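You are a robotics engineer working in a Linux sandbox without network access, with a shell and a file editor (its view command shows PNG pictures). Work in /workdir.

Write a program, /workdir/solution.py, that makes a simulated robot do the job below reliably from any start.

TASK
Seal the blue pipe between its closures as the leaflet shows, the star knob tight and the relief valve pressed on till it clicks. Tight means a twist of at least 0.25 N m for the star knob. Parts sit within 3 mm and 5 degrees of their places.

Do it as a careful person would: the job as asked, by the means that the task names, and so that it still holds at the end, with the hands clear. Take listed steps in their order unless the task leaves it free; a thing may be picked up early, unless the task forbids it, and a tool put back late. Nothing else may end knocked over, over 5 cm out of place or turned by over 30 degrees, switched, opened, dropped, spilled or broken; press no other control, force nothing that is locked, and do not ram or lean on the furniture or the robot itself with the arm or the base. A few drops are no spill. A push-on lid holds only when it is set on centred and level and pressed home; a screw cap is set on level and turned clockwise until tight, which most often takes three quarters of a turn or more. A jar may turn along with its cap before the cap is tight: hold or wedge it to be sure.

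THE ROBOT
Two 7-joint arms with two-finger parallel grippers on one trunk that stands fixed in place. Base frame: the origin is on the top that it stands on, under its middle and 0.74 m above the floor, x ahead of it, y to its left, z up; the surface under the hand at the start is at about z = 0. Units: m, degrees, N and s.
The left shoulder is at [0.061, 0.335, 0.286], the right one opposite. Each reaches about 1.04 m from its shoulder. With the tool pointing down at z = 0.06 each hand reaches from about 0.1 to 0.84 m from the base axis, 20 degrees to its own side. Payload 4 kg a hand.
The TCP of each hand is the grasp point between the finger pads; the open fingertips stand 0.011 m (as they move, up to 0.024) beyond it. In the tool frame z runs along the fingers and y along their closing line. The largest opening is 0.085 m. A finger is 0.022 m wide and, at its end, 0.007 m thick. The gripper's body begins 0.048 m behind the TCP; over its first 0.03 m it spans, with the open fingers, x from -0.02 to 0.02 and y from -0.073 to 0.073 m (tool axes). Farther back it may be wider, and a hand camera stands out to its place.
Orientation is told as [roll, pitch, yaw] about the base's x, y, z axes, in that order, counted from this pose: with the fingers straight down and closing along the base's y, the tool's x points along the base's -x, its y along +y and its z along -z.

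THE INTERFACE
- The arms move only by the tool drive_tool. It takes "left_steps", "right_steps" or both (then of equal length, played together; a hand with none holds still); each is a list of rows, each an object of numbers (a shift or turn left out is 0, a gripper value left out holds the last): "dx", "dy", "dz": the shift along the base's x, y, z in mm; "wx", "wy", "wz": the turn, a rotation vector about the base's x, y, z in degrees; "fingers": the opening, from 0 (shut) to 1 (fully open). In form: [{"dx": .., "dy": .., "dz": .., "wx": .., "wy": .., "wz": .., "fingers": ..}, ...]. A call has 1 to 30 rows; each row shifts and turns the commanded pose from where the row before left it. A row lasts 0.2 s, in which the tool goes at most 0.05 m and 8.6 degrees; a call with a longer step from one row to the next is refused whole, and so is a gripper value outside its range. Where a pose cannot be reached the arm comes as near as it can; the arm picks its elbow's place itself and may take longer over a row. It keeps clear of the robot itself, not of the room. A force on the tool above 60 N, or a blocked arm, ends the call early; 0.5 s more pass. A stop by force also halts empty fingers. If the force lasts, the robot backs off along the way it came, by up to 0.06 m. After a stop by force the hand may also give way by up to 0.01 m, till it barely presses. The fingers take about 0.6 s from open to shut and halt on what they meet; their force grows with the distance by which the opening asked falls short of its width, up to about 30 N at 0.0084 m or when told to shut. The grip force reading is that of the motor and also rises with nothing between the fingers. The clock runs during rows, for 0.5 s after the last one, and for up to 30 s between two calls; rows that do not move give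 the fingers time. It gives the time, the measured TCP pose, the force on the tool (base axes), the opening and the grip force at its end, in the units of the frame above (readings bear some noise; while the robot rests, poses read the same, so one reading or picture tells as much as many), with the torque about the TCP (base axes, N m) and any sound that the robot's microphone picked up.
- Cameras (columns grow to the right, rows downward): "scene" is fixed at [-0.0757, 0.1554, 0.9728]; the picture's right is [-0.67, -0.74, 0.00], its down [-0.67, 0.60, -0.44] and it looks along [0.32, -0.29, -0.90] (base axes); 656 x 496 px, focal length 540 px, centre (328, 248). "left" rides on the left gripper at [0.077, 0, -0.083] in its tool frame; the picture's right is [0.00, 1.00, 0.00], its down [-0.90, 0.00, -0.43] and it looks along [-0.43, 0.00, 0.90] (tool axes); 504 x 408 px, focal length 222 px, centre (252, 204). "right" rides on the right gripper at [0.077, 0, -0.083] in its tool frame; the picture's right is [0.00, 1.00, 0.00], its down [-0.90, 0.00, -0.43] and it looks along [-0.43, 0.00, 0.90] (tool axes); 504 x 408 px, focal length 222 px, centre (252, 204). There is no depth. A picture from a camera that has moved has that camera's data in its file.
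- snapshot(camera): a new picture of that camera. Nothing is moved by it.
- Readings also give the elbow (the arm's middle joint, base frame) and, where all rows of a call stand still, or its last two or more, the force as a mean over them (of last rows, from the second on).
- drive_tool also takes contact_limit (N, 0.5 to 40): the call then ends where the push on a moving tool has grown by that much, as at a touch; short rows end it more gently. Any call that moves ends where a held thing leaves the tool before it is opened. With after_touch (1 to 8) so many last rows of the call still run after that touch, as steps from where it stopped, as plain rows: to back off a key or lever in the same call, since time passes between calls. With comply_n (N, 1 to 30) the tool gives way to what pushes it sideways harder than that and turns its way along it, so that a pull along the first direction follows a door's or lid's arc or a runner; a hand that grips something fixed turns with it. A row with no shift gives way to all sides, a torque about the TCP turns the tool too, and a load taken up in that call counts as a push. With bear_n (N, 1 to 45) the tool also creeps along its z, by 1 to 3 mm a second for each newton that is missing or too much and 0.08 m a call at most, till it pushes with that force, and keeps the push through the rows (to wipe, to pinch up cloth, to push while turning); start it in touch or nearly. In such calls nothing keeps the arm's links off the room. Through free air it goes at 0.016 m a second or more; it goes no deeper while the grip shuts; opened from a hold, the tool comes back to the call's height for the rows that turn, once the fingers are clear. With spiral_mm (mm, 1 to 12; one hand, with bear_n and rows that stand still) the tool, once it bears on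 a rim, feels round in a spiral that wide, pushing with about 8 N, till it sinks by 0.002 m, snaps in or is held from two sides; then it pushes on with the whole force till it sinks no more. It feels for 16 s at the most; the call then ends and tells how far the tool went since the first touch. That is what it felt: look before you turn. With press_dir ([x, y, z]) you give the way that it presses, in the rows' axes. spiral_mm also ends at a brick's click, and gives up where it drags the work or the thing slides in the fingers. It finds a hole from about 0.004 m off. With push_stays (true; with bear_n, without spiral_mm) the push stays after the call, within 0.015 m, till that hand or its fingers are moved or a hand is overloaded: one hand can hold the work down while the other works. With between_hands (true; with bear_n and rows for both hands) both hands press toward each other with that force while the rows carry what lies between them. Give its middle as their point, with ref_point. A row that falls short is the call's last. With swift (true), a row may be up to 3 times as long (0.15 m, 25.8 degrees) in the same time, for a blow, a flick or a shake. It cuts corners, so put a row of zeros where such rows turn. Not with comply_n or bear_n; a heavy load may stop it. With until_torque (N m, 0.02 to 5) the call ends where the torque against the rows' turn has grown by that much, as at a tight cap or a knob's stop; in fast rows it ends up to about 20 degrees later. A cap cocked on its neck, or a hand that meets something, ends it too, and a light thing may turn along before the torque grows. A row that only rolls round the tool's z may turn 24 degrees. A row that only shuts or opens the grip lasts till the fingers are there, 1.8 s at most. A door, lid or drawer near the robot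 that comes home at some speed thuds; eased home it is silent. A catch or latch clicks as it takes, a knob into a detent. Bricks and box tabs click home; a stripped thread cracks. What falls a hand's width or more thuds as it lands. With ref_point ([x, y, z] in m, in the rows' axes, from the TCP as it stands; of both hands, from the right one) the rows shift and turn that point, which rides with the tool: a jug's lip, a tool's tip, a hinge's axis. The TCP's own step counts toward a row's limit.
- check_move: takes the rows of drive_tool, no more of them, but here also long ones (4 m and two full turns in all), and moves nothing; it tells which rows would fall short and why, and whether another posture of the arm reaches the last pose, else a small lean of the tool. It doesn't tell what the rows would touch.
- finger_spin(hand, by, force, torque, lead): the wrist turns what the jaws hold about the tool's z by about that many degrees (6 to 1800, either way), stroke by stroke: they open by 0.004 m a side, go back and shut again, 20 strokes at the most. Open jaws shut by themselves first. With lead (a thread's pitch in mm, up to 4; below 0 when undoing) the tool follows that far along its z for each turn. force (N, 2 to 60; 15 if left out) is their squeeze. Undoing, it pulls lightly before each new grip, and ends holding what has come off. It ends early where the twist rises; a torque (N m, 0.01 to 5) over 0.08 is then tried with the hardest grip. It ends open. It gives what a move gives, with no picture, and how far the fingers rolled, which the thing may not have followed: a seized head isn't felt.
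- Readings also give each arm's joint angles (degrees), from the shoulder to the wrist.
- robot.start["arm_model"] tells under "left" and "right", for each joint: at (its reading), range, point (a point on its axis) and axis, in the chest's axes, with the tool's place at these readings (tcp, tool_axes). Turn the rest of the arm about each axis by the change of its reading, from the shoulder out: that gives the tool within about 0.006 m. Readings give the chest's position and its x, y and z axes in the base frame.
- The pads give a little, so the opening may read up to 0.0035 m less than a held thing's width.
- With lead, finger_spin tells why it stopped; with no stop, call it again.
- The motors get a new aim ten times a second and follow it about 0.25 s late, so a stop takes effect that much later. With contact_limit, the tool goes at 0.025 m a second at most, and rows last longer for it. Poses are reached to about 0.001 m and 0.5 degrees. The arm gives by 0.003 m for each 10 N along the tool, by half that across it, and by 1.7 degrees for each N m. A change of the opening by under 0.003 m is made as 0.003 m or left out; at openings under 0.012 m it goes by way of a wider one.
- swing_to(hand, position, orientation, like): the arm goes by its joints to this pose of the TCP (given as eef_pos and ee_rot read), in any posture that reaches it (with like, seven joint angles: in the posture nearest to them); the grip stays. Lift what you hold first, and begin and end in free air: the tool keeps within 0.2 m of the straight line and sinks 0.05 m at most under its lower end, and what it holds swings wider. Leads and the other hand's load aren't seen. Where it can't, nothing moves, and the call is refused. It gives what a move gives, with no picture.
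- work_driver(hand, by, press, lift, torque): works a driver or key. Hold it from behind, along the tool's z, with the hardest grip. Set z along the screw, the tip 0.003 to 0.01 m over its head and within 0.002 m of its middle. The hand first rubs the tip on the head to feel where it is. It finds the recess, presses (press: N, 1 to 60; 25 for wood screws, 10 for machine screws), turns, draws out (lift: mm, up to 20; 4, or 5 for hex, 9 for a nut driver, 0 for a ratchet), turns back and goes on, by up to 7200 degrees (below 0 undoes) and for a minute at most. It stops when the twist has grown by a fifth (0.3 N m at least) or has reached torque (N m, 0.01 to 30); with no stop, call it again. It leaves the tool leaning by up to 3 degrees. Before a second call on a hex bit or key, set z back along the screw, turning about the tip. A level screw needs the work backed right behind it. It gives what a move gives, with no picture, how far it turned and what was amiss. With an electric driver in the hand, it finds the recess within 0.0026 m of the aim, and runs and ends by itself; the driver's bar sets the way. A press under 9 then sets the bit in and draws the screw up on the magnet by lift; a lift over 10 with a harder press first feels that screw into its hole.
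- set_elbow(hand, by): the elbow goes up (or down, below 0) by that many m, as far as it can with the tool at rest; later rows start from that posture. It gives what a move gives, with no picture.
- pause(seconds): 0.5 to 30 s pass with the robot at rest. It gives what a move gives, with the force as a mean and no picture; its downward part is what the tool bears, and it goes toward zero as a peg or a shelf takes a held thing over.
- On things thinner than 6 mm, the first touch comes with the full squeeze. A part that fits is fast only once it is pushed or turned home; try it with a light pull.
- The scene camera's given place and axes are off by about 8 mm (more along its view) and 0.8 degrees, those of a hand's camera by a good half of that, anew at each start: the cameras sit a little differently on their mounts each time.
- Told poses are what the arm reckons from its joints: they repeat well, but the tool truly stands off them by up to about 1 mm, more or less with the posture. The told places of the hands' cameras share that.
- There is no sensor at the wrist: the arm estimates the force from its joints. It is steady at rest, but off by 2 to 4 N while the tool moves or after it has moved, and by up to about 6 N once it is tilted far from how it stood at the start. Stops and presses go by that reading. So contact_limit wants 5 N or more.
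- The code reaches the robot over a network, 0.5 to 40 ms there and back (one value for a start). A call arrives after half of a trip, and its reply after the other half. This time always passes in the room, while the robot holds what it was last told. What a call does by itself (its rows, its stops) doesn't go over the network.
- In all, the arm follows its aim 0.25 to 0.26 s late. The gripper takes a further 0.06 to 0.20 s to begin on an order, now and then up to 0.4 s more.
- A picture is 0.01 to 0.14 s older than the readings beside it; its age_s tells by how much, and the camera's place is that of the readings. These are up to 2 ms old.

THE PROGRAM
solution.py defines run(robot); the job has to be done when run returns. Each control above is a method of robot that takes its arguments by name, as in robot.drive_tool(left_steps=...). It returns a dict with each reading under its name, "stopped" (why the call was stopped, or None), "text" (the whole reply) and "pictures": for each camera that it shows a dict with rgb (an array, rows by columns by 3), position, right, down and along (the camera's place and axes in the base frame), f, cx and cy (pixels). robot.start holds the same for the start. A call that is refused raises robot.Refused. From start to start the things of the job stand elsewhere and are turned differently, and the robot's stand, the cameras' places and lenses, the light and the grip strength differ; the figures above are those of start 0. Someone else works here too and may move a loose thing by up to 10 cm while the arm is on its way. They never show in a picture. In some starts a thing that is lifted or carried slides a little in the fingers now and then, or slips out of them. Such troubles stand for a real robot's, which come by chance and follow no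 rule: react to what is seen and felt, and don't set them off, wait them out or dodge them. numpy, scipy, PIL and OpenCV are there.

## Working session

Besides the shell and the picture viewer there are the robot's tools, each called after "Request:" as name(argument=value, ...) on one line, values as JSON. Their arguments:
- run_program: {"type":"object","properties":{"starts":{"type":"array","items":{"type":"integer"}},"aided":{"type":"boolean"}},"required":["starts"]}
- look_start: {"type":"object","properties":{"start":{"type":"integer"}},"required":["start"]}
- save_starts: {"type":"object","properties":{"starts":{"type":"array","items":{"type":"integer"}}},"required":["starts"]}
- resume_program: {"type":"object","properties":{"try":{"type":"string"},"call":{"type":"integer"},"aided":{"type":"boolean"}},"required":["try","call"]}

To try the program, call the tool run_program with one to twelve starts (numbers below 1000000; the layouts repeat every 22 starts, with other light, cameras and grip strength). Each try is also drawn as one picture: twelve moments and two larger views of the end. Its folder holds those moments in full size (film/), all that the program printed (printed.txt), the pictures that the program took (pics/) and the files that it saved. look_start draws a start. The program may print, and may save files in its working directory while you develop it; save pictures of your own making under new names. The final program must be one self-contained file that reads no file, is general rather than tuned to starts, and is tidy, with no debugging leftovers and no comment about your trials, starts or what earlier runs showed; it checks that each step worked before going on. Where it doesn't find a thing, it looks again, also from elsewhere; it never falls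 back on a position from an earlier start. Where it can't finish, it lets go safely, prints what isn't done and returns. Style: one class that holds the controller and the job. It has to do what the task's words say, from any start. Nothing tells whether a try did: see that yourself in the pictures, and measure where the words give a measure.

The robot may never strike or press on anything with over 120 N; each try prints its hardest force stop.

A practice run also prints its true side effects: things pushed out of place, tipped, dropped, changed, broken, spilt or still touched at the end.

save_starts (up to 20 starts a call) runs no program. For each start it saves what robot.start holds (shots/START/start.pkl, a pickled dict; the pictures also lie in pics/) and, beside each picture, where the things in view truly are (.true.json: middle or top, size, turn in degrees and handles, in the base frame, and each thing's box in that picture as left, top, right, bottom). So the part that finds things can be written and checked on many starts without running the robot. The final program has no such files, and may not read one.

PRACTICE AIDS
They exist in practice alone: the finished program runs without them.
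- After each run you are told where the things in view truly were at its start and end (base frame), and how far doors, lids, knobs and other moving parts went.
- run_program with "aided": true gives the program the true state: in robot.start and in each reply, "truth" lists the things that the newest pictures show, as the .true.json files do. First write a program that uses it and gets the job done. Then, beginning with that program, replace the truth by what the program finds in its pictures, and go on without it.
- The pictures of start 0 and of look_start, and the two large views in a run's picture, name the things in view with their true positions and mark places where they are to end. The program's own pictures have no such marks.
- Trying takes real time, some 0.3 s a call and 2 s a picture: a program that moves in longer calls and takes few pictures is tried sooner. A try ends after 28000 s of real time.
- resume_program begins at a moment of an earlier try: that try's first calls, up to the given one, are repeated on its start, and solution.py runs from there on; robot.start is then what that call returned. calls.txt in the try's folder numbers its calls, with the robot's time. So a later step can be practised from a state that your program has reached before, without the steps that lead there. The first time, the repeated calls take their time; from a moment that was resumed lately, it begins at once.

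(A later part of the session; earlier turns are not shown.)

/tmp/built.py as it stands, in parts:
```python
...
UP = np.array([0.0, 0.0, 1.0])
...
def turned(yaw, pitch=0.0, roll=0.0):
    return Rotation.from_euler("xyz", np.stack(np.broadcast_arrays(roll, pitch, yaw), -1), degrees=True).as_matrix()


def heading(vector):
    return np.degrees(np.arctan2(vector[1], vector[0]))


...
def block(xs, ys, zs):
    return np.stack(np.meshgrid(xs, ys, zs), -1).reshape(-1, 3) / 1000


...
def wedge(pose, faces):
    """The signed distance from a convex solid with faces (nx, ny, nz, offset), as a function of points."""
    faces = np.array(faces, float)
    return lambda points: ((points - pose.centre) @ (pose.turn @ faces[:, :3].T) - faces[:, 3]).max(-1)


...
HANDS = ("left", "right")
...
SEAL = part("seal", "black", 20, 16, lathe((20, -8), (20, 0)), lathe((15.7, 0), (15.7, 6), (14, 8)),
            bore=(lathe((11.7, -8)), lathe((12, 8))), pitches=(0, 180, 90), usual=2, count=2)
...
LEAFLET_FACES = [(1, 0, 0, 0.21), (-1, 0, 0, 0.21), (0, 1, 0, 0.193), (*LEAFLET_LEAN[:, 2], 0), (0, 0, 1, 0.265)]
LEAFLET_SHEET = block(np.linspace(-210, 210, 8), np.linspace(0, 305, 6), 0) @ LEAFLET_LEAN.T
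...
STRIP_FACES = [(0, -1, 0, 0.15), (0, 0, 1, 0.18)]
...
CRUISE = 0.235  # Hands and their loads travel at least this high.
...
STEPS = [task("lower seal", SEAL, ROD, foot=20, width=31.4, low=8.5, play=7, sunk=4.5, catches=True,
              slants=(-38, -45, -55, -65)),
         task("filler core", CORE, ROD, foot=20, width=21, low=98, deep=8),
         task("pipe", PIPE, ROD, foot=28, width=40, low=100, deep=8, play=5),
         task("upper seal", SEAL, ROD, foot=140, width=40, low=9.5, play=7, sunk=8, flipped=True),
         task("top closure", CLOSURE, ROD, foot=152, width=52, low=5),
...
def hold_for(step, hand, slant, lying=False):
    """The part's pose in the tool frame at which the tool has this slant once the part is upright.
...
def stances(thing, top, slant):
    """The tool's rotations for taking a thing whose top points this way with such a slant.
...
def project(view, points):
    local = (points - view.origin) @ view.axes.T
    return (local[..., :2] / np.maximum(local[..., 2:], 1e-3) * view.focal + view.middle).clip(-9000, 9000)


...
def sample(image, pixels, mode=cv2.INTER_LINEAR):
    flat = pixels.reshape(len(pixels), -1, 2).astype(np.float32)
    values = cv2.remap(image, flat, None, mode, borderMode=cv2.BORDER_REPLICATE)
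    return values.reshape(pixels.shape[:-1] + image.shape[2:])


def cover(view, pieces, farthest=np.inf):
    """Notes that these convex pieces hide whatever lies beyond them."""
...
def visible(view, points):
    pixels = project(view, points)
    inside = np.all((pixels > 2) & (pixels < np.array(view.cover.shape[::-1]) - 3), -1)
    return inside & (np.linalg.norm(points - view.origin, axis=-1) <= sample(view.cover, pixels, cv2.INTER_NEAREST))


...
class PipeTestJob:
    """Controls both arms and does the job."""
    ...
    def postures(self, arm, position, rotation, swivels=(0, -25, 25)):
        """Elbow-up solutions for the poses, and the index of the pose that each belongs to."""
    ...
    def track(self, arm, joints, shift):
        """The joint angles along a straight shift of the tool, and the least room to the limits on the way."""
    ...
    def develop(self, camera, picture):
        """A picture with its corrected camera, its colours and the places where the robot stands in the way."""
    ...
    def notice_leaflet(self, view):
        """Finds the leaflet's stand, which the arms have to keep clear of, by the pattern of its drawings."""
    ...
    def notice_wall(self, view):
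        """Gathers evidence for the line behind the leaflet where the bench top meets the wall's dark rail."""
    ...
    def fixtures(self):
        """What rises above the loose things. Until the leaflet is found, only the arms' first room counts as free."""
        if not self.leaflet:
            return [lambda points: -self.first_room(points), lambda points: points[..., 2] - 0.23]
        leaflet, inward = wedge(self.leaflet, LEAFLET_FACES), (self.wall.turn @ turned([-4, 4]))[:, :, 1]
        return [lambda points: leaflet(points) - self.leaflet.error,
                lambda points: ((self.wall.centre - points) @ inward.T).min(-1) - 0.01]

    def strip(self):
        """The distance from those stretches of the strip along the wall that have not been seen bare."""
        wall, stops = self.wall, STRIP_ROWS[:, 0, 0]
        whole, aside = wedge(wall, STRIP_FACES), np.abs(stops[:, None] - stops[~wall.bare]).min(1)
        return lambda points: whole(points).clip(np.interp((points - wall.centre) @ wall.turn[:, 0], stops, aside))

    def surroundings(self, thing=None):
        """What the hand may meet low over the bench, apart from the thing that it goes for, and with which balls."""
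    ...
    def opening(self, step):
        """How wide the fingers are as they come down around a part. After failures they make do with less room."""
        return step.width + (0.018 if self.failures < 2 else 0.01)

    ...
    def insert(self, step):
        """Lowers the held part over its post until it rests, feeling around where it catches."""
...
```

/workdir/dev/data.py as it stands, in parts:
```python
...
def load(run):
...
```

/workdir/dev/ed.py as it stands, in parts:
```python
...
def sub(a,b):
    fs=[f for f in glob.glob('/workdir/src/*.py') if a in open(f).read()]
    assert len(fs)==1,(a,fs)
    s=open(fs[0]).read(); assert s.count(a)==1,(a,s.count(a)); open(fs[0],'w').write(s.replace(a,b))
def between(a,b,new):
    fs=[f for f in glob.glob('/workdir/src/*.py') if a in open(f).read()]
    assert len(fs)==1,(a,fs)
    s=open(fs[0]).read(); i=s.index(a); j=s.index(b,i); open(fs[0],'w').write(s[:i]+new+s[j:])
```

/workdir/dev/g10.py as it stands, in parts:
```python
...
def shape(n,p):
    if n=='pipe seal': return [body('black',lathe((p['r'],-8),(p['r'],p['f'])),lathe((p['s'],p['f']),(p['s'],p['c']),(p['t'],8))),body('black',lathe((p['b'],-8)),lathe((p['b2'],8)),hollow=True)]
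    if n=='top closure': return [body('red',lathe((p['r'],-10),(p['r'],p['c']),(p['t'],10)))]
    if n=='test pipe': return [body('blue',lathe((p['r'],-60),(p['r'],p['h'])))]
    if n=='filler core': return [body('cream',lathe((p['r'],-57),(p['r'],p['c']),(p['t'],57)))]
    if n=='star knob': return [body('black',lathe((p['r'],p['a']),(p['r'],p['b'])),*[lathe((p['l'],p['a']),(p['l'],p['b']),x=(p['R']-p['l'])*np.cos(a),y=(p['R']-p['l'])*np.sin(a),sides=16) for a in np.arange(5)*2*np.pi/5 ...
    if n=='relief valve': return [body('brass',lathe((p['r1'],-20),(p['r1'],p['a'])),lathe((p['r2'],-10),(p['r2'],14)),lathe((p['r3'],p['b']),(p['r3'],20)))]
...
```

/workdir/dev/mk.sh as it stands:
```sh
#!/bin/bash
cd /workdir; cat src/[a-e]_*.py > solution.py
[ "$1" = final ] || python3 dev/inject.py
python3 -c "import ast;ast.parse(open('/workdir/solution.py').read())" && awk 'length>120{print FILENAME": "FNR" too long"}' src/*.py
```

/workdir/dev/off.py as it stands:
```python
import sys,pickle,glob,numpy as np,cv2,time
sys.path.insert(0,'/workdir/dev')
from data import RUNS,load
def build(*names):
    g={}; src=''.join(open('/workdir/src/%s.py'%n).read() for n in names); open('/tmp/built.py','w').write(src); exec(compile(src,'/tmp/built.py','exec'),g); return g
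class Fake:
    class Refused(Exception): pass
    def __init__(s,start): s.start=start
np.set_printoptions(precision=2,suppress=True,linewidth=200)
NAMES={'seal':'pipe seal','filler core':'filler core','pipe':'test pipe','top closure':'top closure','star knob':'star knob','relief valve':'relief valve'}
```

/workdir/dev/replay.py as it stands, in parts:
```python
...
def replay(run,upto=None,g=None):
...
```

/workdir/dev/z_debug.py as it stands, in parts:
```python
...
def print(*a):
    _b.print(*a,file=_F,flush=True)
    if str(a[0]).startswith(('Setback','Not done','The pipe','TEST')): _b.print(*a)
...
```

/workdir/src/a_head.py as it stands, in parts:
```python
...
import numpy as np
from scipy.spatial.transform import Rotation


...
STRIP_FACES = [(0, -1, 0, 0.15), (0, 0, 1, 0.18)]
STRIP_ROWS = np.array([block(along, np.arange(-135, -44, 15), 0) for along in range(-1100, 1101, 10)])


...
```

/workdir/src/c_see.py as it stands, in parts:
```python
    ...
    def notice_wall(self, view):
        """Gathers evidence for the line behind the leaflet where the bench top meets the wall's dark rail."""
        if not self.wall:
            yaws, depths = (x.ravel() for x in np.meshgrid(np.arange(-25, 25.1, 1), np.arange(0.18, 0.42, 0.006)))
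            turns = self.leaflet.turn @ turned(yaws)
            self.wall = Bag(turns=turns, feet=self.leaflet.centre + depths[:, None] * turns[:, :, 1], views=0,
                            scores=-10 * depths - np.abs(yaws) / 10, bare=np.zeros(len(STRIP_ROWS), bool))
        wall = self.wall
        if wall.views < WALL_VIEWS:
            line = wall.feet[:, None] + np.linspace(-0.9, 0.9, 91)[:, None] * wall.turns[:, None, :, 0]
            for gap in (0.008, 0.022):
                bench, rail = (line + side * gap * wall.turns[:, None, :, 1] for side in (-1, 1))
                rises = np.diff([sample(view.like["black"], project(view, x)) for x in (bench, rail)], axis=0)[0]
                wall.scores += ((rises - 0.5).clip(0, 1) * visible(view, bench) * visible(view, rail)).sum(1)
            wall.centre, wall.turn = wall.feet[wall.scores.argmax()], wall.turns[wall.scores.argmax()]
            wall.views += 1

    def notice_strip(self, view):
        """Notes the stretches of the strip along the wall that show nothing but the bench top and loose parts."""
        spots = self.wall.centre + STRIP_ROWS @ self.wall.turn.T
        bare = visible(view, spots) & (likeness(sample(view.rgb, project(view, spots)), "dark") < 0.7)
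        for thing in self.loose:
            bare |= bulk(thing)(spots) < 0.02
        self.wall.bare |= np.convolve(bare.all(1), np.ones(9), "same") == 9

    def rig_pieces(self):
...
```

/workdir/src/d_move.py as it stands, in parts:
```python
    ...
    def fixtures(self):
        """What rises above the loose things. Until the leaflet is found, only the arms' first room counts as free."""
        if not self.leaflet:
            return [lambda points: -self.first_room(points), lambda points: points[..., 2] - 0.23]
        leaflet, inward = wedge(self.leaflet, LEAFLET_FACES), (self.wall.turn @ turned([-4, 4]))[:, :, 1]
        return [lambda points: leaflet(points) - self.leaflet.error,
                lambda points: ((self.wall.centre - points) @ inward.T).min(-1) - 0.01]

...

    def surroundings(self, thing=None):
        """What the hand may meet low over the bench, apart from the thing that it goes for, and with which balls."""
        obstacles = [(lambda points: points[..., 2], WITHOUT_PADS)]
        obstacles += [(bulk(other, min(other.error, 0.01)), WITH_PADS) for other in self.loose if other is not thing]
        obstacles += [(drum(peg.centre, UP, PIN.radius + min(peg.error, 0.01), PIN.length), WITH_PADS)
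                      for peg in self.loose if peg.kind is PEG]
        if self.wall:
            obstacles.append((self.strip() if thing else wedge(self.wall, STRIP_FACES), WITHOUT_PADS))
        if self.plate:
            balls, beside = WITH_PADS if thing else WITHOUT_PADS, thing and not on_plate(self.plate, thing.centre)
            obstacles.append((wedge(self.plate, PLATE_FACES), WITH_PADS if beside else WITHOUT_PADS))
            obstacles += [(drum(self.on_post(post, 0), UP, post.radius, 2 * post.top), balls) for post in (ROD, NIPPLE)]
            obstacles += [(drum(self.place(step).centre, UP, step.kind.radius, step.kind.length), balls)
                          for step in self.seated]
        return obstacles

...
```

```bash
cd /workdir; cat dev/v10.py; cat dev/replay.py; cat dev/show.sh; ls runs | tail -30
```

```text
from off import *
from replay import replay
g=build('a_head','b_robot','c_see','d_move','e_job'); globals().update({k:v for k,v in g.items() if k[0]!='_'})
g['PipeTestJob'].__init__.__defaults__
first=True
for job,e,v in replay('../runs/041_start7',None,g):
    if first: job.fallen.append(SEAL); first=False
    t=[t for t in job.loose if t.kind is SEAL and t.centre[0]>.5]
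    if t and e['seated']==3 and not e['held']:
        w=job.wall; s=['.' if b else '#' for b in w.bare[::2]]; a=(t[0].centre-w.centre)@w.turn; s[int(round((a[0]+1.1)/.02))]='S'
        p=job.plan(STEPS[3],t[0],job.place(STEPS[3]),SLANTS)
        print(e['n'],e['cam'],''.join(s[:60]),a,p and (round(p.cost,2),round(angle_between(p.pick.rotation[:,2],-UP))))
from off import *
def replay(run,upto=None,g=None):
    L=pickle.load(open(run+'/log.pkl','rb')); fs=sorted(glob.glob(run+'/pics/*.png'))
    fs=[run+'/pics/000_%s.png'%c for c in('scene','left','right')]+[f for f in fs if '/000_' not in f]
    assert len(fs)==len(L['log']),(len(fs),len(L['log']))
    job=g['PipeTestJob'](Fake(L['start'])); Bag=g['Bag']
    for e,f in zip(L['log'],fs):
        e['file']=f; e['pic']['rgb']=cv2.imread(f)[...,::-1].copy(); job.state=e['state']; job.seated=g['STEPS'][:e['seated']]
        h=e['held']
        job.held=h and Bag(hand=h['hand'],centre=h['centre'],turn=h['turn'],step=g['STEPS'][e['seated']],kind=g['STEPS'][e['seated']].kind,width=job.width(h['hand']))
        if h: job.loose=[t for t in job.loose if not(t.kind is job.held.kind and np.linalg.norm((t.centre-job.position(h['hand']))[:2])<.04)]
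        v=job.look(e['cam'],e['pic'])
        yield job,e,v
        if e['n']==upto: return
#!/bin/bash
# show.sh run from-time to-time [width]
r=$(ls -d /workdir/runs/*${1}* | tail -1); echo $r
grep -v '^         [* ]*[a-z]\|joints \[' $r/debug.txt | sed "s/'//g; s/stopped in row \([0-9]*\) ([a-z ]*): the force on the tool changed by as much as was asked; the commanded pose now lies on the row.*got/TOUCH \1/; s/  */ /g" | awk -v a="${2:-0}" -v b="${3:-1e9}" '$1+0>0{t=$1+0} t>=a&&t<=b' | cut -c1-${4:-230}
037_start54
037_start56
037_start57
037_start60
037_start62
037_start64
037_start66
037_start73
038_start56
038_start73
039_start1
039_start13
039_start3
039_start56
039_start73
039_start9
040_start1
040_start12
040_start2
040_start5
041_start10
041_start13
041_start17
041_start4
041_start56
041_start7
042_start10
042_start11
042_start18
042_start8
```

```bash
cd /workdir; dev/show.sh 042_start8 95 104 220; echo ------; dev/show.sh 042_start11 805 815 220
```

```text
/workdir/runs/042_start8
 95.3 l swing_to dev5 -> [229.3 358.6 318.9] [-44.8, -26.9, -68.0] F [2.6, 0.7, 1.0] w 58.5 0.1 
 98.0 l swing_to dev1 -> [272.2 235.4 493.7] [-89.1, -58.1, -24.4] F [4.7, 1.7, -0.9] w 58.5 0.1 
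 98.9 l drive 2x{dx: -10.22, dy: -22.77, dz: -0.33, wx: -0.14, wy: 0.06, wz: -0.03} -> [251. 189.7 492.9] [-90.2, -58.2, -23.5] F [5.1, 2.6, 0.8] w 58.5 0.1 
 99.6 l drive 1x{dx: 0.76, dy: 0.16, dz: 0.13, wx: 0.29, wy: -0.02, wz: -0.04} -> [252.2 189.6 492.8] [-90.1, -58.2, -23.6] F [4.8, 2.5, 0.8] w 58.5 0.1 
 101.3 l drive 6x{dx: -2.08, dy: -4.54, dz: 0.02, wx: 0.04} {contact_limit: 8} -> [239.7 162.8 492.7] [-89.3, -58.1, -24.3] F [5.6, 3.4, 0.3] w 58.5 0.0 
 102.8 l drive 1x{fingers: 0.39} -> [239.7 163.1 492.6] [-89.2, -58.1, -24.3] F [4.9, 3.7, 0.8] w 33.8 7.5 
 103.5 r drive 1x{fingers: 0.32} -> [221.5 120. 492.5] [-90.2, -31.9, 156.4] F [-3.5, 1.4, -1.5] w 27.0 8.2 
------
/workdir/runs/042_start11
 806.8 r swing_to dev0 -> [316.8 -40.6 393.1] [-72.1, -5.6, -142.8] F [3.5, -1.8, -2.2] w 49.7 0.0 
 808.8 r swing_to dev0 -> [259.1 -6.8 472.3] [-96.3, 16.1, -140.0] F [4.0, -2.3, -2.4] w 49.7 0.0 
 809.8 r drive 2x{dx: -16.09, dy: 18.46, dz: 2.93, wx: 0.07, wy: -0.05, wz: 0.01} -> [227.6 30.4 478.5] [-96.4, 16.1, -139.9] F [3.7, -2.3, -1.8] w 50.0 0.1 
 811.7 r drive 7x{dx: -2.94, dy: 3.14, dz: 0.41, wx: 0.01, wy: -0.02, wz: -0.01} {contact_limit: 8} -> [206.9 51.9 481.5] [-96.2, 16.6, -139.8] F [4.0, -3.3, -0.4] w 49.7 0.0 
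 813.0 r drive 1x{fingers: 0.29} -> [207.3 51.7 481.6] [-96.5, 16.7, -139.9] F [2.7, -2.6, -1.6] w 24.5 12.2 
 813.7 l drive 1x{fingers: 0.42} -> [173.5 90.1 486.4] [-38.7, 63.6, 94.5] F [-2.0, -3.1, 0.7] w 36.0 0.1 [stopped in row 1 (right hand): the held thing left the tool; the commanded pose is now the measured one]
 815.0 l drive 1x{fingers: 0.46} -> [173.5 90.1 486.4] [-38.7, 63.6, 94.5] F [-2.0, -3.2, 0.7] w 39.2 0.0 [heard: thud]
```

```bash
cd /workdir; dev/show.sh 042_start8 102 110 260; echo ------; for r in runs/042_*; do echo $r; grep -B1 -A5 "fingers': 0.39\|fingers': 0.29" $r/debug.txt | grep fingers | sed "s/'//g; s/  */ /g" | awk '{for(i=1;i<=NF;i++) if($i=="w") print $1,$2,$5,$(i+1),$(i+2),$(i+3),$(i+4),$(i+5),$(i+6),$(i+7),$(i+8)}' | head -40; done 2>/dev/null | head -120; cat dev/z_pass.py
```

```text
/workdir/runs/042_start8
 102.8 l drive 1x{fingers: 0.39} -> [239.7 163.1 492.6] [-89.2, -58.1, -24.3] F [4.9, 3.7, 0.8] w 33.8 7.5 
 103.5 r drive 1x{fingers: 0.32} -> [221.5 120. 492.5] [-90.2, -31.9, 156.4] F [-3.5, 1.4, -1.5] w 27.0 8.2 
 104.6 r drive 1x{fingers: 0.36} -> [221.5 120. 492.5] [-90.3, -31.4, 156.4] F [-2.9, 1.4, -1.9] w 30.0 0.0 [heard: thud, stopped in row 1 (left hand): the held thing left the tool; the commanded pose is now the measured one]
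 105.8 r drive 1x{fingers: 0.39} -> [221.5 120. 492.5] [-90.3, -31.4, 156.4] F [-2.9, 1.5, -1.9] w 33.1 0.0 [heard: thud, thud]
 106.8 r drive 1x{fingers: 0.58} -> [221.5 120. 492.5] [-90.3, -31.4, 156.4] F [-3.0, 1.4, -1.8] w 49.0 0.1 
 107.5 l drive 1x{fingers: 0.39} -> [239.6 162.9 492.5] [-89.2, -58.3, -24.3] F [4.8, 3.7, 0.6] w 32.7 0.1 
 108.6 l drive 1x{fingers: 0.68} -> [239.6 162.9 492.5] [-89.2, -58.3, -24.3] F [4.7, 3.6, 0.7] w 58.1 0.1 
------
runs/042_start10
33.4 l 0.29} 25.9 4.3      
38.0 r 0.68} 58.4 0.0      
64.4 r 0.39} 35.2 5.0      
65.2 l 0.32} 26.9 6.2      
66.1 l 0.36} 30.7 1.5      
67.3 l 0.39} 33.6 0.1      
68.2 l 0.58} 49.6 0.0      
68.9 r 0.39} 34.4 2.7      
116.4 l 0.39} 34.7 3.2      
121.3 r 0.58} 49.3 0.0      
144.2 r 0.29} 26.4 4.9      
144.9 l 0.42} 35.2 4.8      
145.8 l 0.46} 39.2 0.6      
147.0 l 0.49} 41.9 0.1      
148.1 l 0.68} 57.9 0.1      
148.8 r 0.29} 25.9 4.4      
199.3 l 0.29} 25.9 4.8      
203.7 r 0.68} 57.6 0.1      
248.1 r 0.39} 35.5 7.6      
248.8 l 0.32} 27.2 8.1      
249.7 l 0.36} 30.7 0.5      
250.9 l 0.39} 33.6 0.1      
252.0 l 0.58} 49.6 0.0      
252.7 r 0.39} 33.9 3.3      
315.7 r 0.39} 34.4 3.0      
320.6 l 0.58} 49.3 0.1      
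349.6 l 0.29} 26.9 6.0      
350.3 r 0.42} 35.2 6.5      
351.3 r 0.46} 39.7 1.1      
352.5 r 0.49} 41.9 0.1      
353.4 r 0.68} 57.9 0.1      
354.1 l 0.29} 25.9 5.6      
392.5 l 0.29} 25.9 4.8      
396.8 r 0.68} 57.9 0.1      
420.6 r 0.39} 35.2 5.9      
421.3 l 0.32} 26.9 6.7      
422.2 l 0.36} 30.7 0.8      
423.4 l 0.39} 33.6 0.1      
424.6 l 0.58} 49.6 0.0      
425.3 r 0.39} 34.4 3.8      
runs/042_start11
38.3 l 0.29} 25.9 4.9      
43.5 r 0.68} 58.0 0.0      
82.5 r 0.39} 34.9 5.3      
83.2 l 0.32} 25.9 6.0      
84.2 l 0.36} 31.0 0.0      
85.4 l 0.39} 33.5 0.0      
86.3 l 0.58} 49.7 0.1      
87.1 r 0.39} 34.6 3.0      
128.0 r 0.39} 33.8 3.3      
132.1 l 0.58} 49.7 0.0      
156.0 l 0.29} 27.4 7.6      
157.3 r 0.42} 35.6 9.5      
158.5 r 0.46} 39.2 0.2      
159.8 r 0.49} 42.5 0.0      
160.7 r 0.68} 58.3 0.2      
161.4 l 0.29} 25.2 4.9      
213.0 r 0.29} 25.9 5.5      
217.7 l 0.68} 58.0 0.0      
243.4 l 0.39} 34.9 7.4      
244.1 r 0.32} 26.6 7.2      
245.1 r 0.36} 31.0 0.5      
246.3 r 0.39} 33.5 0.1      
247.2 r 0.58} 49.7 0.0      
248.0 l 0.39} 33.8 3.5      
285.7 l 0.39} 33.8 3.8      
290.1 r 0.58} 49.7 0.0      
312.6 r 0.29} 26.6 7.2      
313.3 l 0.42} 34.9 6.9      
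314.2 l 0.46} 39.6 0.2      
315.5 l 0.49} 42.8 0.0      
316.4 l 0.68} 57.6 0.1      
317.2 r 0.29} 25.9 5.2      
350.8 r 0.29} 25.9 5.4      
354.9 l 0.68} 57.6 0.1      
385.8 l 0.39} 35.3 8.4      
386.5 r 0.32} 26.6 8.0      
387.5 r 0.36} 31.0 2.1      
388.7 r 0.39} 33.8 0.0      
389.7 r 0.58} 50.0 0.1      
390.4 l 0.39} 33.8 3.8      
runs/042_start18
23.5 r 0.39} 34.3 3.5      
28.3 l 0.58} 49.1 0.1      
53.5 l 0.29} 26.5 6.2      
54.2 r 0.42} 35.1 5.7      
55.2 r 0.46} 38.7 0.0      
56.4 r 0.49} 42.1 0.0      
57.5 r 0.68} 58.0 0.1      
58.2 l 0.29} 26.0 4.0      
96.4 l 0.29} 26.0 4.6      
101.1 r 0.68} 58.0 0.0      
122.0 r 0.39} 34.3 5.0      
122.7 l 0.32} 26.5 5.3      
123.6 l 0.36} 30.7 0.0      
124.8 l 0.39} 34.1 0.0      
125.9 l 0.58} 49.9 0.1      
126.7 r 0.39} 34.1 3.2      
166.9 r 0.39} 34.1 2.9      
171.3 l 0.58} 49.9 0.1      
191.3 l 0.29} 27.3 5.6      
192.6 r 0.42} 35.6 6.9      
193.3 r 0.46} 39.3 0.1      
194.5 r 0.49} 42.1 0.1      
195.4 r 0.68} 58.0 0.1      
196.2 l 0.29} 25.5 4.1      
232.7 l 0.29} 25.5 4.7      
237.5 r 0.68} 58.0 0.1      
260.6 r 0.39} 35.6 6.7      
261.3 l 0.32} 26.8 7.1      
262.2 l 0.36} 30.4 0.3      
263.4 l 0.39} 33.5 0.0      
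264.4 l 0.58} 49.7 0.1      
265.1 r 0.39} 34.1 3.0      
307.6 r 0.39} 34.3 3.8      
312.0 l 0.58} 49.7 0.1      
331.9 l 0.29} 26.8 6.1      
332.7 r 0.42} 35.1 6.2      
333.6 r 0.46} 39.5 1.8      

# ---- test: pass each seal from hand to hand many times
def _runp(s):
    for camera in ("scene", *HANDS): s.look(camera, s.robot.start["pictures"][camera])
    for hand in HANDS: s.attempt(s.rise, hand)
    s.survey([SEAL]); n=0
    for rep in range(4):
        try:
            s.survey([SEAL]); things=s.believed(SEAL); t=things[rep%len(things)]
            st=STEPS[0] if t.turn[2,2]>0 else STEPS[3]
            p=s.plan(st,t,None,SLANTS)
            if not p: continue
            s.take(st,p)
            for k in range(3):
                st=inverted(st); s.hand_over(st); n+=1; s.look(s.held.hand)
                if k<2: s.put_aside(); s.survey([SEAL]); t=min(s.believed(SEAL),key=lambda t:np.linalg.norm(t.centre-s.position(s.hold.hand))); s.take(st,s.plan(st,t,None,SLANTS))
            s.put_aside()
        except Setback as x:
            print('Setback:',x); s.attempt(s.recover,STEPS[0],True)
    print('TEST passes',n)
PipeTestJob.run=_runp
```

```bash
cd /workdir/dev; cat > v11.py <<'EOF'
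from off import *
from replay import replay
g=build('a_head','b_robot','c_see','d_move','e_job'); globals().update({k:v for k,v in g.items() if k[0]!='_'})
first=True; last=None
for job,e,v in replay('../runs/041_start7',None,g):
    if first: job.fallen.append(SEAL); first=False
    t=[t for t in job.loose if t.kind is SEAL and t.centre[0]>.5]
    if t and e['seated']==3 and not e['held']:
        last=(e['n'],t[0])
        w=job.wall; a=(t[0].centre-w.centre)@w.turn
        print(e['n'],e['cam'],t[0].centre,t[0].turn[:,2],a,[round(float(f(t[0].centre[None])[0]),3) for f in job.fixtures()], round(float(job.strip()(t[0].centre[None])[0]),3))
        if e['n']%5==0:
          for hand in HANDS:
            for slant in (0,-30,30,-45,45):
                hold=hold_for(STEPS[3],hand,slant); rot=stances(t[0],t[0].turn@STEPS[3].turn[2],slant)
                if not len(rot): continue
                j,i=job.postures(job.arms[hand],t[0].centre-rot@hold.centre,rot)
                if not len(j): continue
                paths,room=job.track(job.arms[hand],j,CRUISE*UP)
                obs=job.surroundings(t[0])
                gaps=job.gaps(hand,paths.reshape(-1,7),job.opening(STEPS[3]),obs,False).reshape(*paths.shape[:2],-1).min(1)
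                k=gaps.min(1).argmax()
                print('   ',hand,slant,len(j),round(room[k],2),len(obs),gaps[k].argmin(),np.round(np.sort(gaps[k])[:3],3),np.argsort(gaps[k])[:3])
EOF
python3 v11.py 2>&1 | tail -60
```

```text
53 left [0.57 0.4  0.01] [-0.  0. -1.] [-0.65 -0.05  0.01] [0.463, -0.005] 0.163
54 scene [0.57 0.4  0.01] [-0.  0. -1.] [-0.65 -0.05  0.01] [0.463, -0.005] 0.163
55 left [0.57 0.4  0.01] [-0. -0. -1.] [-0.65 -0.05  0.01] [0.462, -0.005] 0.163
    left 0 68 0.66 14 15 [-0.06  0.04  0.11] [15  0  7]
    left -30 100 0.34 14 15 [-0.02  0.04  0.1 ] [15  0  7]
    left 30 94 0.52 14 15 [-0.04  0.04  0.13] [15  0  7]
    left -45 83 -1.0 14 15 [-0.02  0.02  0.08] [15  0 22]
    left 45 87 -1.0 14 15 [-0.02  0.04  0.08] [15  0 22]
    right -45 23 0.4 14 15 [-0.03  0.02  0.08] [15  0  9]
    right 45 24 0.4 14 15 [-0.03  0.04  0.08] [15  0  9]
56 scene [0.57 0.4  0.01] [-0. -0. -1.] [-0.65 -0.05  0.01] [0.462, -0.005] 0.163
57 left [0.57 0.4  0.01] [-0.  0. -1.] [-0.65 -0.05  0.01] [0.462, -0.005] 0.163
58 scene [0.57 0.4  0.01] [-0.  0. -1.] [-0.65 -0.05  0.01] [0.462, -0.005] 0.163
59 left [0.57 0.4  0.01] [-0. -0. -1.] [-0.65 -0.05  0.01] [0.462, -0.004] 0.163
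60 scene [0.57 0.4  0.01] [-0. -0. -1.] [-0.65 -0.05  0.01] [0.462, -0.004] 0.163
    left 0 68 0.66 14 15 [-0.06  0.04  0.11] [15  0  7]
    left -30 100 0.34 14 15 [-0.02  0.04  0.1 ] [15  0  7]
    left 30 94 0.51 14 15 [-0.04  0.04  0.13] [15  0  7]
    left -45 83 -1.0 14 15 [-0.02  0.02  0.08] [15  0 22]
    left 45 87 -1.0 14 15 [-0.02  0.04  0.08] [15  0 22]
    right -45 23 0.4 14 15 [-0.03  0.02  0.08] [15  0  9]
    right 45 24 0.4 14 15 [-0.03  0.04  0.08] [15  0  9]
61 left [0.57 0.4  0.01] [-0.  0. -1.] [-0.65 -0.05  0.01] [0.463, -0.005] 0.162
62 scene [0.57 0.4  0.01] [-0.  0. -1.] [-0.65 -0.05  0.01] [0.463, -0.005] 0.162
63 left [0.57 0.4  0.01] [-0.  0. -1.] [-0.65 -0.05  0.01] [0.463, -0.005] 0.162
64 scene [0.57 0.4  0.01] [-0.  0. -1.] [-0.65 -0.05  0.01] [0.463, -0.005] 0.162
65 left [0.57 0.4  0.01] [-0.  0. -1.] [-0.65 -0.05  0.01] [0.463, -0.005] 0.163
    left 0 68 0.65 14 15 [-0.06  0.04  0.11] [15  0  7]
    left -30 100 0.35 14 15 [-0.02  0.04  0.1 ] [15  0  7]
    left 30 94 0.52 14 15 [-0.04  0.04  0.13] [15  0  7]
    left -45 83 -1.0 14 15 [-0.02  0.02  0.08] [15  0 22]
    left 45 87 -1.0 14 15 [-0.02  0.04  0.08] [15  0 22]
    right -45 23 0.39 14 15 [-0.03  0.02  0.08] [15  0  9]
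    right 45 24 0.4 14 15 [-0.03  0.04  0.08] [15  0  9]
66 scene [0.57 0.4  0.01] [-0.  0. -1.] [-0.65 -0.05  0.01] [0.463, -0.005] 0.163
67 left [0.57 0.4  0.01] [-0.  0. -1.] [-0.65 -0.05  0.01] [0.463, -0.005] 0.163
68 scene [0.57 0.4  0.01] [-0.  0. -1.] [-0.65 -0.05  0.01] [0.463, -0.005] 0.163
69 scene [0.57 0.4  0.01] [-0.  0. -1.] [-0.65 -0.05  0.01] [0.463, -0.005] 0.163
```

```bash
cd /workdir/dev; cat off.py; ls -d ../runs/*/log.pkl | wc -l; ls -d ../runs/*/log.pkl | tail -70 | tr '\n' ' '; du -sh ../runs; df -h /workdir | tail -1
```

```text
import sys,pickle,glob,numpy as np,cv2,time
sys.path.insert(0,'/workdir/dev')
from data import RUNS,load
def build(*names):
    g={}; src=''.join(open('/workdir/src/%s.py'%n).read() for n in names); open('/tmp/built.py','w').write(src); exec(compile(src,'/tmp/built.py','exec'),g); return g
class Fake:
    class Refused(Exception): pass
    def __init__(s,start): s.start=start
np.set_printoptions(precision=2,suppress=True,linewidth=200)
NAMES={'seal':'pipe seal','filler core':'filler core','pipe':'test pipe','top closure':'top closure','star knob':'star knob','relief valve':'relief valve'}
107
../runs/021_start13/log.pkl ../runs/021_start15/log.pkl ../runs/021_start19/log.pkl ../runs/021_start20/log.pkl ../runs/021_start4/log.pkl ../runs/021_start5/log.pkl ../runs/021_start6/log.pkl ../runs/021_start9/log.pkl ../runs/022_start10/log.pkl ../runs/022_start16/log.pkl ../runs/022_start17/log.pkl ../runs/022_start18/log.pkl ../runs/022_start3/log.pkl ../runs/022_start5/log.pkl ../runs/025_start10/log.pkl ../runs/025_start18/log.pkl ../runs/026_start23/log.pkl ../runs/026_start24/log.pkl ../runs/026_start26/log.pkl ../runs/026_start28/log.pkl ../runs/026_start29/log.pkl ../runs/026_start30/log.pkl ../runs/027_start1/log.pkl ../runs/027_start6/log.pkl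 ../runs/027_start8/log.pkl ../runs/028_start12/log.pkl ../runs/028_start6/log.pkl ../runs/028_start8/log.pkl ../runs/029_start12/log.pkl ../runs/029_start23/log.pkl ../runs/029_start24/log.pkl ../runs/029_start26/log.pkl ../runs/029_start28/log.pkl ../runs/029_start30/log.pkl ../runs/030_start12/log.pkl ../runs/031_start12/log.pkl ../runs/032_start12/log.pkl ../runs/032_start23/log.pkl ../runs/033_start12/log.pkl ../runs/033_start23/log.pkl ../runs/034_start1/log.pkl ../runs/034_start10/log.pkl ../runs/034_start23/log.pkl ../runs/034_start24/log.pkl ../runs/034_start26/log.pkl ../runs/034_start4/log.pkl ../runs/036_start47/log.pkl ../runs/036_start49/log.pkl ../runs/038_start56/log.pkl ../runs/038_start73/log.pkl ../runs/039_start1/log.pkl ../runs/039_start13/log.pkl ../runs/039_start3/log.pkl ../runs/039_start56/log.pkl ../runs/039_start73/log.pkl ../runs/039_start9/log.pkl ../runs/040_start1/log.pkl ../runs/040_start12/log.pkl ../runs/040_start2/log.pkl ../runs/040_start5/log.pkl ../runs/041_start10/log.pkl ../runs/041_start13/log.pkl ../runs/041_start17/log.pkl ../runs/041_start4/log.pkl ../runs/041_start56/log.pkl ../runs/041_start7/log.pkl ../runs/042_start10/log.pkl ../runs/042_start11/log.pkl ../runs/042_start18/log.pkl ../runs/042_start8/log.pkl 3.4G	../runs
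/dev/vda        252G  5.7G   76G   7% /
```

```bash
cd /workdir/dev; cat > v12.py <<'EOF'
# wall estimate after 10 views versus after all hand views
from off import *
import os
g=build('a_head','b_robot','c_see','d_move','e_job'); globals().update({k:v for k,v in g.items() if k[0]!='_'})
runs=sorted(glob.glob('../runs/*/log.pkl'))[::-1]; seen=set()
k=int(sys.argv[1])
todo=[]
for r in runs:
    r=os.path.dirname(r); n=int(r.split('start')[1])
    if n in seen: continue
    seen.add(n); todo.append(r)
for run in todo[k::2]:
    try:
        L=pickle.load(open(run+'/log.pkl','rb')); fs=sorted(glob.glob(run+'/pics/*.png'))
        fs=[run+'/pics/000_%s.png'%c for c in('scene','left','right')]+[f for f in fs if '/000_' not in f]
        assert len(fs)==len(L['log'])
    except Exception as x: continue
    job=PipeTestJob(Fake(L['start'])); est=None; views=[]
    for e,f in list(zip(L['log'],fs))[:70]:
        e['pic']['rgb']=cv2.imread(f)[...,::-1].copy(); job.state=e['state']
        view=job.develop(e['cam'],e['pic']); job.notice_leaflet(view)
        if job.leaflet:
            cover(view,[job.leaflet.centre+LEAFLET_SHEET@job.leaflet.turn.T]); job.notice_wall(view)
            if e['cam']!='scene': views.append(view)
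    w=job.wall
    yaws,ds=(x.ravel() for x in np.meshgrid(np.arange(-4,4.1,.25),np.arange(-.03,.031,.002)))
    turns=w.turn@turned(yaws); feet=w.centre+ds[:,None]*turns[:,:,1]
    line=feet[:,None]+np.linspace(-.9,.9,91)[:,None]*turns[:,None,:,0]; sc=np.zeros(len(yaws))
    for view in views:
        for gap in (0.003,0.008):
            bench,rail=(line+side*gap*turns[:,None,:,1] for side in (-1,1))
            rises=np.diff([sample(view.like['black'],project(view,x)) for x in (bench,rail)],axis=0)[0]
            sc+=((rises-.5).clip(0,1)*visible(view,bench)*visible(view,rail)).sum(1)
    b=sc.argmax(); top=w.scores>0.8*w.scores.max()
    hy=np.array([heading((w.turn.T@t)[:,0]) for t in w.turns[top]])
    print(run[8:],'yaw err',yaws[b],'depth err',round(ds[b]*1000),'score',round(sc[b]),'first',round(w.scores.max()),'range',hy.min().round(1),hy.max().round(1),flush=True)
EOF
(python3 v12.py 0 > /tmp/w0.txt 2>&1 &) ; timeout 560 python3 v12.py 1 > /tmp/w1.txt 2>&1; cat /tmp/w0.txt /tmp/w1.txt
```

```text
042_start8 yaw err -1.0 depth err 24 score 264 first 152 range -0.0 9.0
042_start11 yaw err -4.0 depth err -24 score 116 first 59 range -5.0 0.0
041_start7 yaw err -1.0 depth err -6 score 480 first 161 range -3.0 1.0
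041_start4 yaw err 0.5 depth err 4 score 72 first 93 range -2.0 3.0
041_start13 yaw err -0.25 depth err -2 score 105 first 85 range -1.0 0.0
040_start2 yaw err -1.0 depth err 0 score 257 first 214 range -2.0 1.0
040_start1 yaw err 4.0 depth err 4 score 45 first 66 range -5.0 7.0
039_start73 yaw err -1.5 depth err 8 score 91 first 137 range -2.0 1.0
036_start49 yaw err -2.25 depth err 16 score 323 first 179 range -1.0 1.0
034_start26 yaw err 0.5 depth err 2 score 174 first 99 range -2.0 3.0
034_start23 yaw err -2.25 depth err -14 score 112 first 77 range -2.0 1.0
029_start28 yaw err 0.5 depth err 4 score 209 first 87 range 0.0 3.0
026_start29 yaw err -0.5 depth err 6 score 225 first 211 range -5.0 3.0
021_start20 yaw err -3.75 depth err 22 score 167 first 123 range -4.0 1.0
021_start15 yaw err 0.0 depth err 2 score 260 first 94 range -1.0 1.0
042_start18 yaw err -0.25 depth err 6 score 233 first 41 range -1.0 2.0
042_start10 yaw err 0.75 depth err 12 score 508 first 64 range 0.0 10.0
041_start56 yaw err -0.5 depth err 2 score 255 first 132 range -1.0 -0.0
041_start17 yaw err -0.25 depth err 4 score 211 first 310 range -1.0 0.0
040_start5 yaw err 0.0 depth err 0 score 154 first 185 range -2.0 2.0
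040_start12 yaw err 0.75 depth err 10 score 189 first 74 range -1.0 -0.0
039_start9 yaw err 0.25 depth err 2 score 143 first 139 range -0.0 1.0
039_start3 yaw err -0.25 depth err 0 score 99 first 62 range -2.0 1.0
036_start47 yaw err -0.25 depth err 2 score 114 first 95 range -1.0 1.0
034_start24 yaw err -1.0 depth err -2 score 426 first 246 range -2.0 1.0
029_start30 yaw err -1.0 depth err 2 score 214 first 188 range -1.0 1.0
028_start6 yaw err 0.0 depth err 4 score 118 first 79 range -1.0 1.0
022_start16 yaw err -0.75 depth err -10 score 402 first 130 range -3.0 2.0
021_start19 yaw err -2.0 depth err 18 score 315 first 125 range -2.0 1.0
013_start21 yaw err -0.5 depth err 8 score 119 first 130 range -5.0 1.0
012_start0 yaw err -0.25 depth err -2 score 99 first 153 range 0.0 1.0
```

```bash
cd /workdir; ls runs/041_start7/pics/*.png | sed -n '52,58p'; python3 - <<'EOF'
import cv2,glob,numpy as np
fs=sorted(glob.glob('/workdir/runs/041_start7/pics/*.png'))
fs=[f for f in fs if '/000_' not in f]
a=[cv2.resize(cv2.imread(fs[i]),(756,612)) for i in (50,52)]
print(fs[50],fs[52])
cv2.imwrite('/tmp/w.png',np.hstack(a))
EOF
```

```text
runs/041_start7/pics/234_left.png
runs/041_start7/pics/236_left.png
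runs/041_start7/pics/240_left.png
runs/041_start7/pics/243_left.png
runs/041_start7/pics/247_left.png
runs/041_start7/pics/251_scene.png
runs/041_start7/pics/255_left.png
/workdir/runs/041_start7/pics/240_left.png /workdir/runs/041_start7/pics/247_left.png
```

View /tmp/w.png

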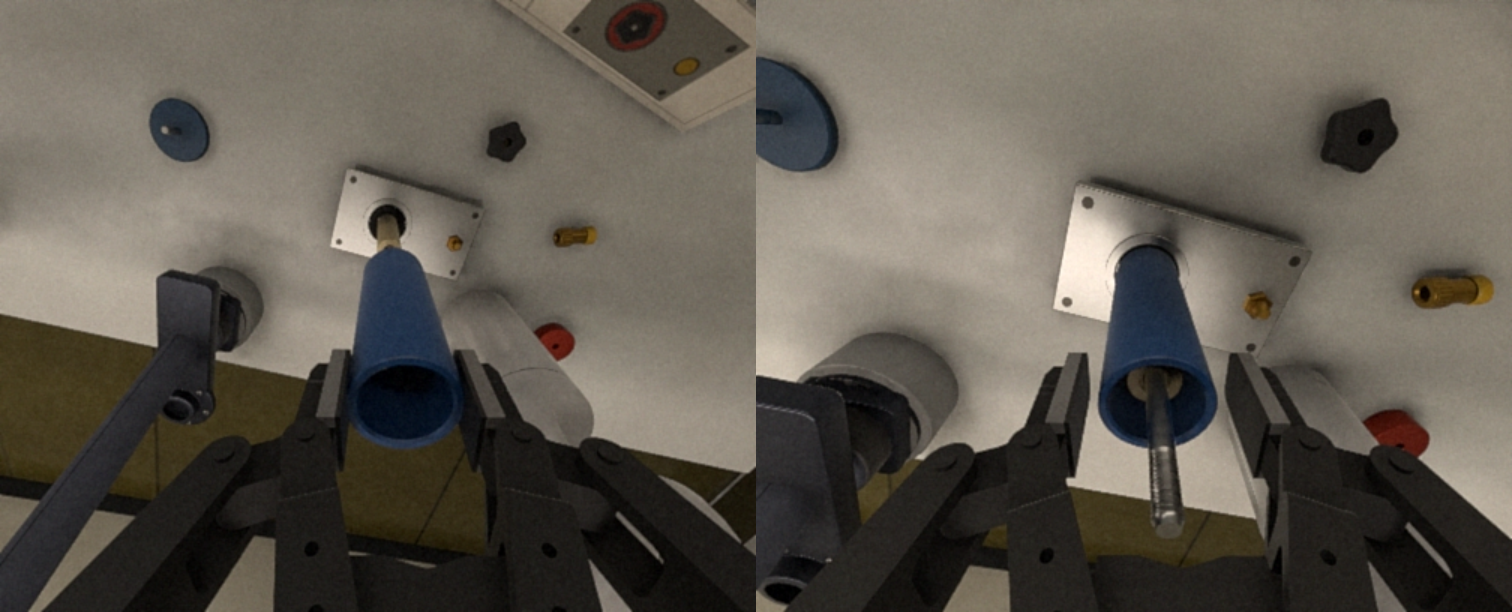

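```bash
cd /workdir; python3 - <<'EOF'
import cv2,glob,numpy as np,pickle
L=pickle.load(open('/workdir/runs/041_start7/log.pkl','rb'))
fs=sorted(glob.glob('/workdir/runs/041_start7/pics/*.png'))
fs=[0,0,0]+[f for f in fs if '/000_' not in f]
sel=[f for e,f in zip(L['log'],fs) if e['n'] in (55,57)]
print(sel)
a=[cv2.resize(cv2.imread(f),(756,612)) for f in sel]
cv2.imwrite('/tmp/w.png',np.hstack(a))
EOF
```

```text
['/workdir/runs/041_start7/pics/255_left.png', '/workdir/runs/041_start7/pics/259_left.png']
```

View /tmp/w.png

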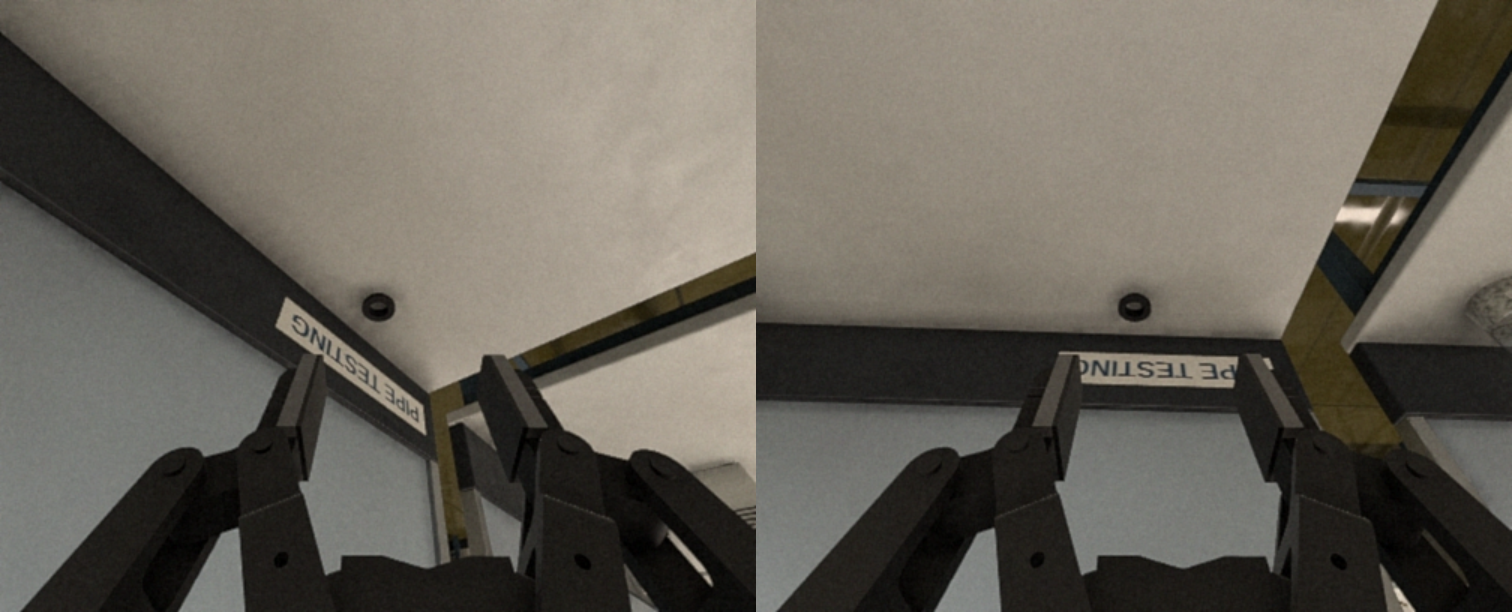

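```bash
cd /workdir; cat dev/ed.py; python3 - <<'EOF'
import sys; sys.path.insert(0,'/workdir/dev')
from ed import *
sub('''from scipy.spatial.transform import Rotation
''','''from scipy.ndimage import minimum_filter1d
from scipy.spatial.transform import Rotation
''')
sub('''STRIP_ROWS = np.array([block(along, np.arange(-135, -44, 15), 0) for along in range(-1100, 1101, 10)])
''','''STRIP_STOPS = np.linspace(-1.1, 1.1, 221)
STRIP_ROWS = np.array([block(1000 * stop, np.arange(-135, 0, 10), 0) for stop in STRIP_STOPS])
''')
sub('''bare=np.zeros(len(STRIP_ROWS), bool))''','''bare_to=-np.ones(len(STRIP_STOPS)))''')
sub('''        """Notes the stretches of the strip along the wall that show nothing but the bench top and loose parts."""''',
'''        """Notes how far toward the wall the strip shows nothing but the bench top and loose parts."""''')
sub('''        self.wall.bare |= np.convolve(bare.all(1), np.ones(9), "same") == 9
''','''        reached = np.where(bare.cumprod(1), STRIP_ROWS[..., 1], -1).max(1) - view.doubt
        self.wall.bare_to = np.maximum(self.wall.bare_to, minimum_filter1d(reached, 9, mode="constant", cval=-1))
''')
between('''        leaflet, inward = wedge(self.leaflet, LEAFLET_FACES)''','''    def surroundings''','''        leaflet = wedge(self.leaflet, LEAFLET_FACES)
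        return [lambda points: leaflet(points) - self.leaflet.error, self.from_wall]

    def from_wall(self, points):
        """The distance from the wall, whose line may be 4 degrees off unless the bench was seen right up to it."""
        local = (points - self.wall.centre) @ self.wall.turn
        limits = np.maximum(self.wall.bare_to, -0.01 - 0.07 * np.abs(STRIP_STOPS))
        return np.interp(local[..., 0], STRIP_STOPS, limits) - local[..., 1]

    def strip(self):
        """The distance from those stretches of the strip along the wall that have not been seen bare."""
        wall, whole = self.wall, wedge(self.wall, STRIP_FACES)
        aside = np.abs(STRIP_STOPS[:, None] - STRIP_STOPS[wall.bare_to < -0.05]).min(1)
        return lambda points: whole(points).clip(np.interp((points - wall.centre) @ wall.turn[:, 0], STRIP_STOPS, aside))

''')
EOF
grep -n "def surroundings" -B22 src/d_move.py; dev/mk.sh; cd dev; python3 v11.py 2>&1 | tail -28
```

```text
import glob
def sub(a,b):
    fs=[f for f in glob.glob('/workdir/src/*.py') if a in open(f).read()]
    assert len(fs)==1,(a,fs)
    s=open(fs[0]).read(); assert s.count(a)==1,(a,s.count(a)); open(fs[0],'w').write(s.replace(a,b))
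def between(a,b,new):
    fs=[f for f in glob.glob('/workdir/src/*.py') if a in open(f).read()]
    assert len(fs)==1,(a,fs)
    s=open(fs[0]).read(); i=s.index(a); j=s.index(b,i); open(fs[0],'w').write(s[:i]+new+s[j:])
1-
2-    # Clearance
3-
4-    def fixtures(self):
5-        """What rises above the loose things. Until the leaflet is found, only the arms' first room counts as free."""
6-        if not self.leaflet:
7-            return [lambda points: -self.first_room(points), lambda points: points[..., 2] - 0.23]
8-        leaflet = wedge(self.leaflet, LEAFLET_FACES)
9-        return [lambda points: leaflet(points) - self.leaflet.error, self.from_wall]
10-
11-    def from_wall(self, points):
12-        """The distance from the wall, whose line may be 4 degrees off unless the bench was seen right up to it."""
13-        local = (points - self.wall.centre) @ self.wall.turn
14-        limits = np.maximum(self.wall.bare_to, -0.01 - 0.07 * np.abs(STRIP_STOPS))
15-        return np.interp(local[..., 0], STRIP_STOPS, limits) - local[..., 1]
16-
17-    def strip(self):
18-        """The distance from those stretches of the strip along the wall that have not been seen bare."""
19-        wall, whole = self.wall, wedge(self.wall, STRIP_FACES)
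20-        aside = np.abs(STRIP_STOPS[:, None] - STRIP_STOPS[wall.bare_to < -0.05]).min(1)
21-        return lambda points: whole(points).clip(np.interp((points - wall.centre) @ wall.turn[:, 0], STRIP_STOPS, aside))
22-
23:    def surroundings(self, thing=None):
src/d_move.py: 21 too long
56 scene [0.57 0.4  0.01] [-0. -0. -1.] [-0.65 -0.05  0.01] [0.462, 0.032] 0.163
57 left [0.57 0.4  0.01] [-0.  0. -1.] [-0.65 -0.05  0.01] [0.462, 0.032] 0.163
58 scene [0.57 0.4  0.01] [-0.  0. -1.] [-0.65 -0.05  0.01] [0.462, 0.032] 0.163
59 left [0.57 0.4  0.01] [-0. -0. -1.] [-0.65 -0.05  0.01] [0.462, 0.032] 0.163
60 scene [0.57 0.4  0.01] [-0. -0. -1.] [-0.65 -0.05  0.01] [0.462, 0.032] 0.163
    left 0 68 0.37 14 15 [-0.02  0.04  0.08] [15  0  7]
    left -30 100 0.34 14 15 [0.02 0.04 0.1 ] [15  0  7]
    left 30 94 0.51 14 15 [-0.    0.04  0.13] [15  0  7]
    left -45 83 -1.0 14 15 [0.02 0.02 0.08] [15  0 22]
    left 45 87 -1.0 14 15 [0.02 0.04 0.08] [15  0 22]
    right -45 23 0.4 14 15 [0.01 0.02 0.08] [15  0  9]
    right 45 24 0.4 14 15 [0.01 0.04 0.08] [15  0  9]
61 left [0.57 0.4  0.01] [-0.  0. -1.] [-0.65 -0.05  0.01] [0.463, 0.032] 0.162
62 scene [0.57 0.4  0.01] [-0.  0. -1.] [-0.65 -0.05  0.01] [0.463, 0.032] 0.162
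63 left [0.57 0.4  0.01] [-0.  0. -1.] [-0.65 -0.05  0.01] [0.463, 0.031] 0.162
64 scene [0.57 0.4  0.01] [-0.  0. -1.] [-0.65 -0.05  0.01] [0.463, 0.031] 0.162
65 left [0.57 0.4  0.01] [-0.  0. -1.] [-0.65 -0.05  0.01] [0.463, 0.031] 0.163
    left 0 68 0.37 14 15 [-0.02  0.04  0.08] [15  0  7]
    left -30 100 0.35 14 15 [0.02 0.04 0.1 ] [15  0  7]
    left 30 94 0.52 14 15 [-0.    0.04  0.13] [15  0  7]
    left -45 83 -1.0 14 15 [0.02 0.02 0.08] [15  0 22]
    left 45 87 -1.0 14 15 [0.02 0.04 0.08] [15  0 22]
    right -45 23 0.39 14 15 [0.01 0.02 0.08] [15  0  9]
    right 45 24 0.4 14 15 [0.01 0.04 0.08] [15  0  9]
66 scene [0.57 0.4  0.01] [-0.  0. -1.] [-0.65 -0.05  0.01] [0.463, 0.031] 0.163
67 left [0.57 0.4  0.01] [-0.  0. -1.] [-0.65 -0.05  0.01] [0.463, 0.031] 0.163
68 scene [0.57 0.4  0.01] [-0.  0. -1.] [-0.65 -0.05  0.01] [0.463, 0.031] 0.163
69 scene [0.57 0.4  0.01] [-0.  0. -1.] [-0.65 -0.05  0.01] [0.463, 0.031] 0.163
```

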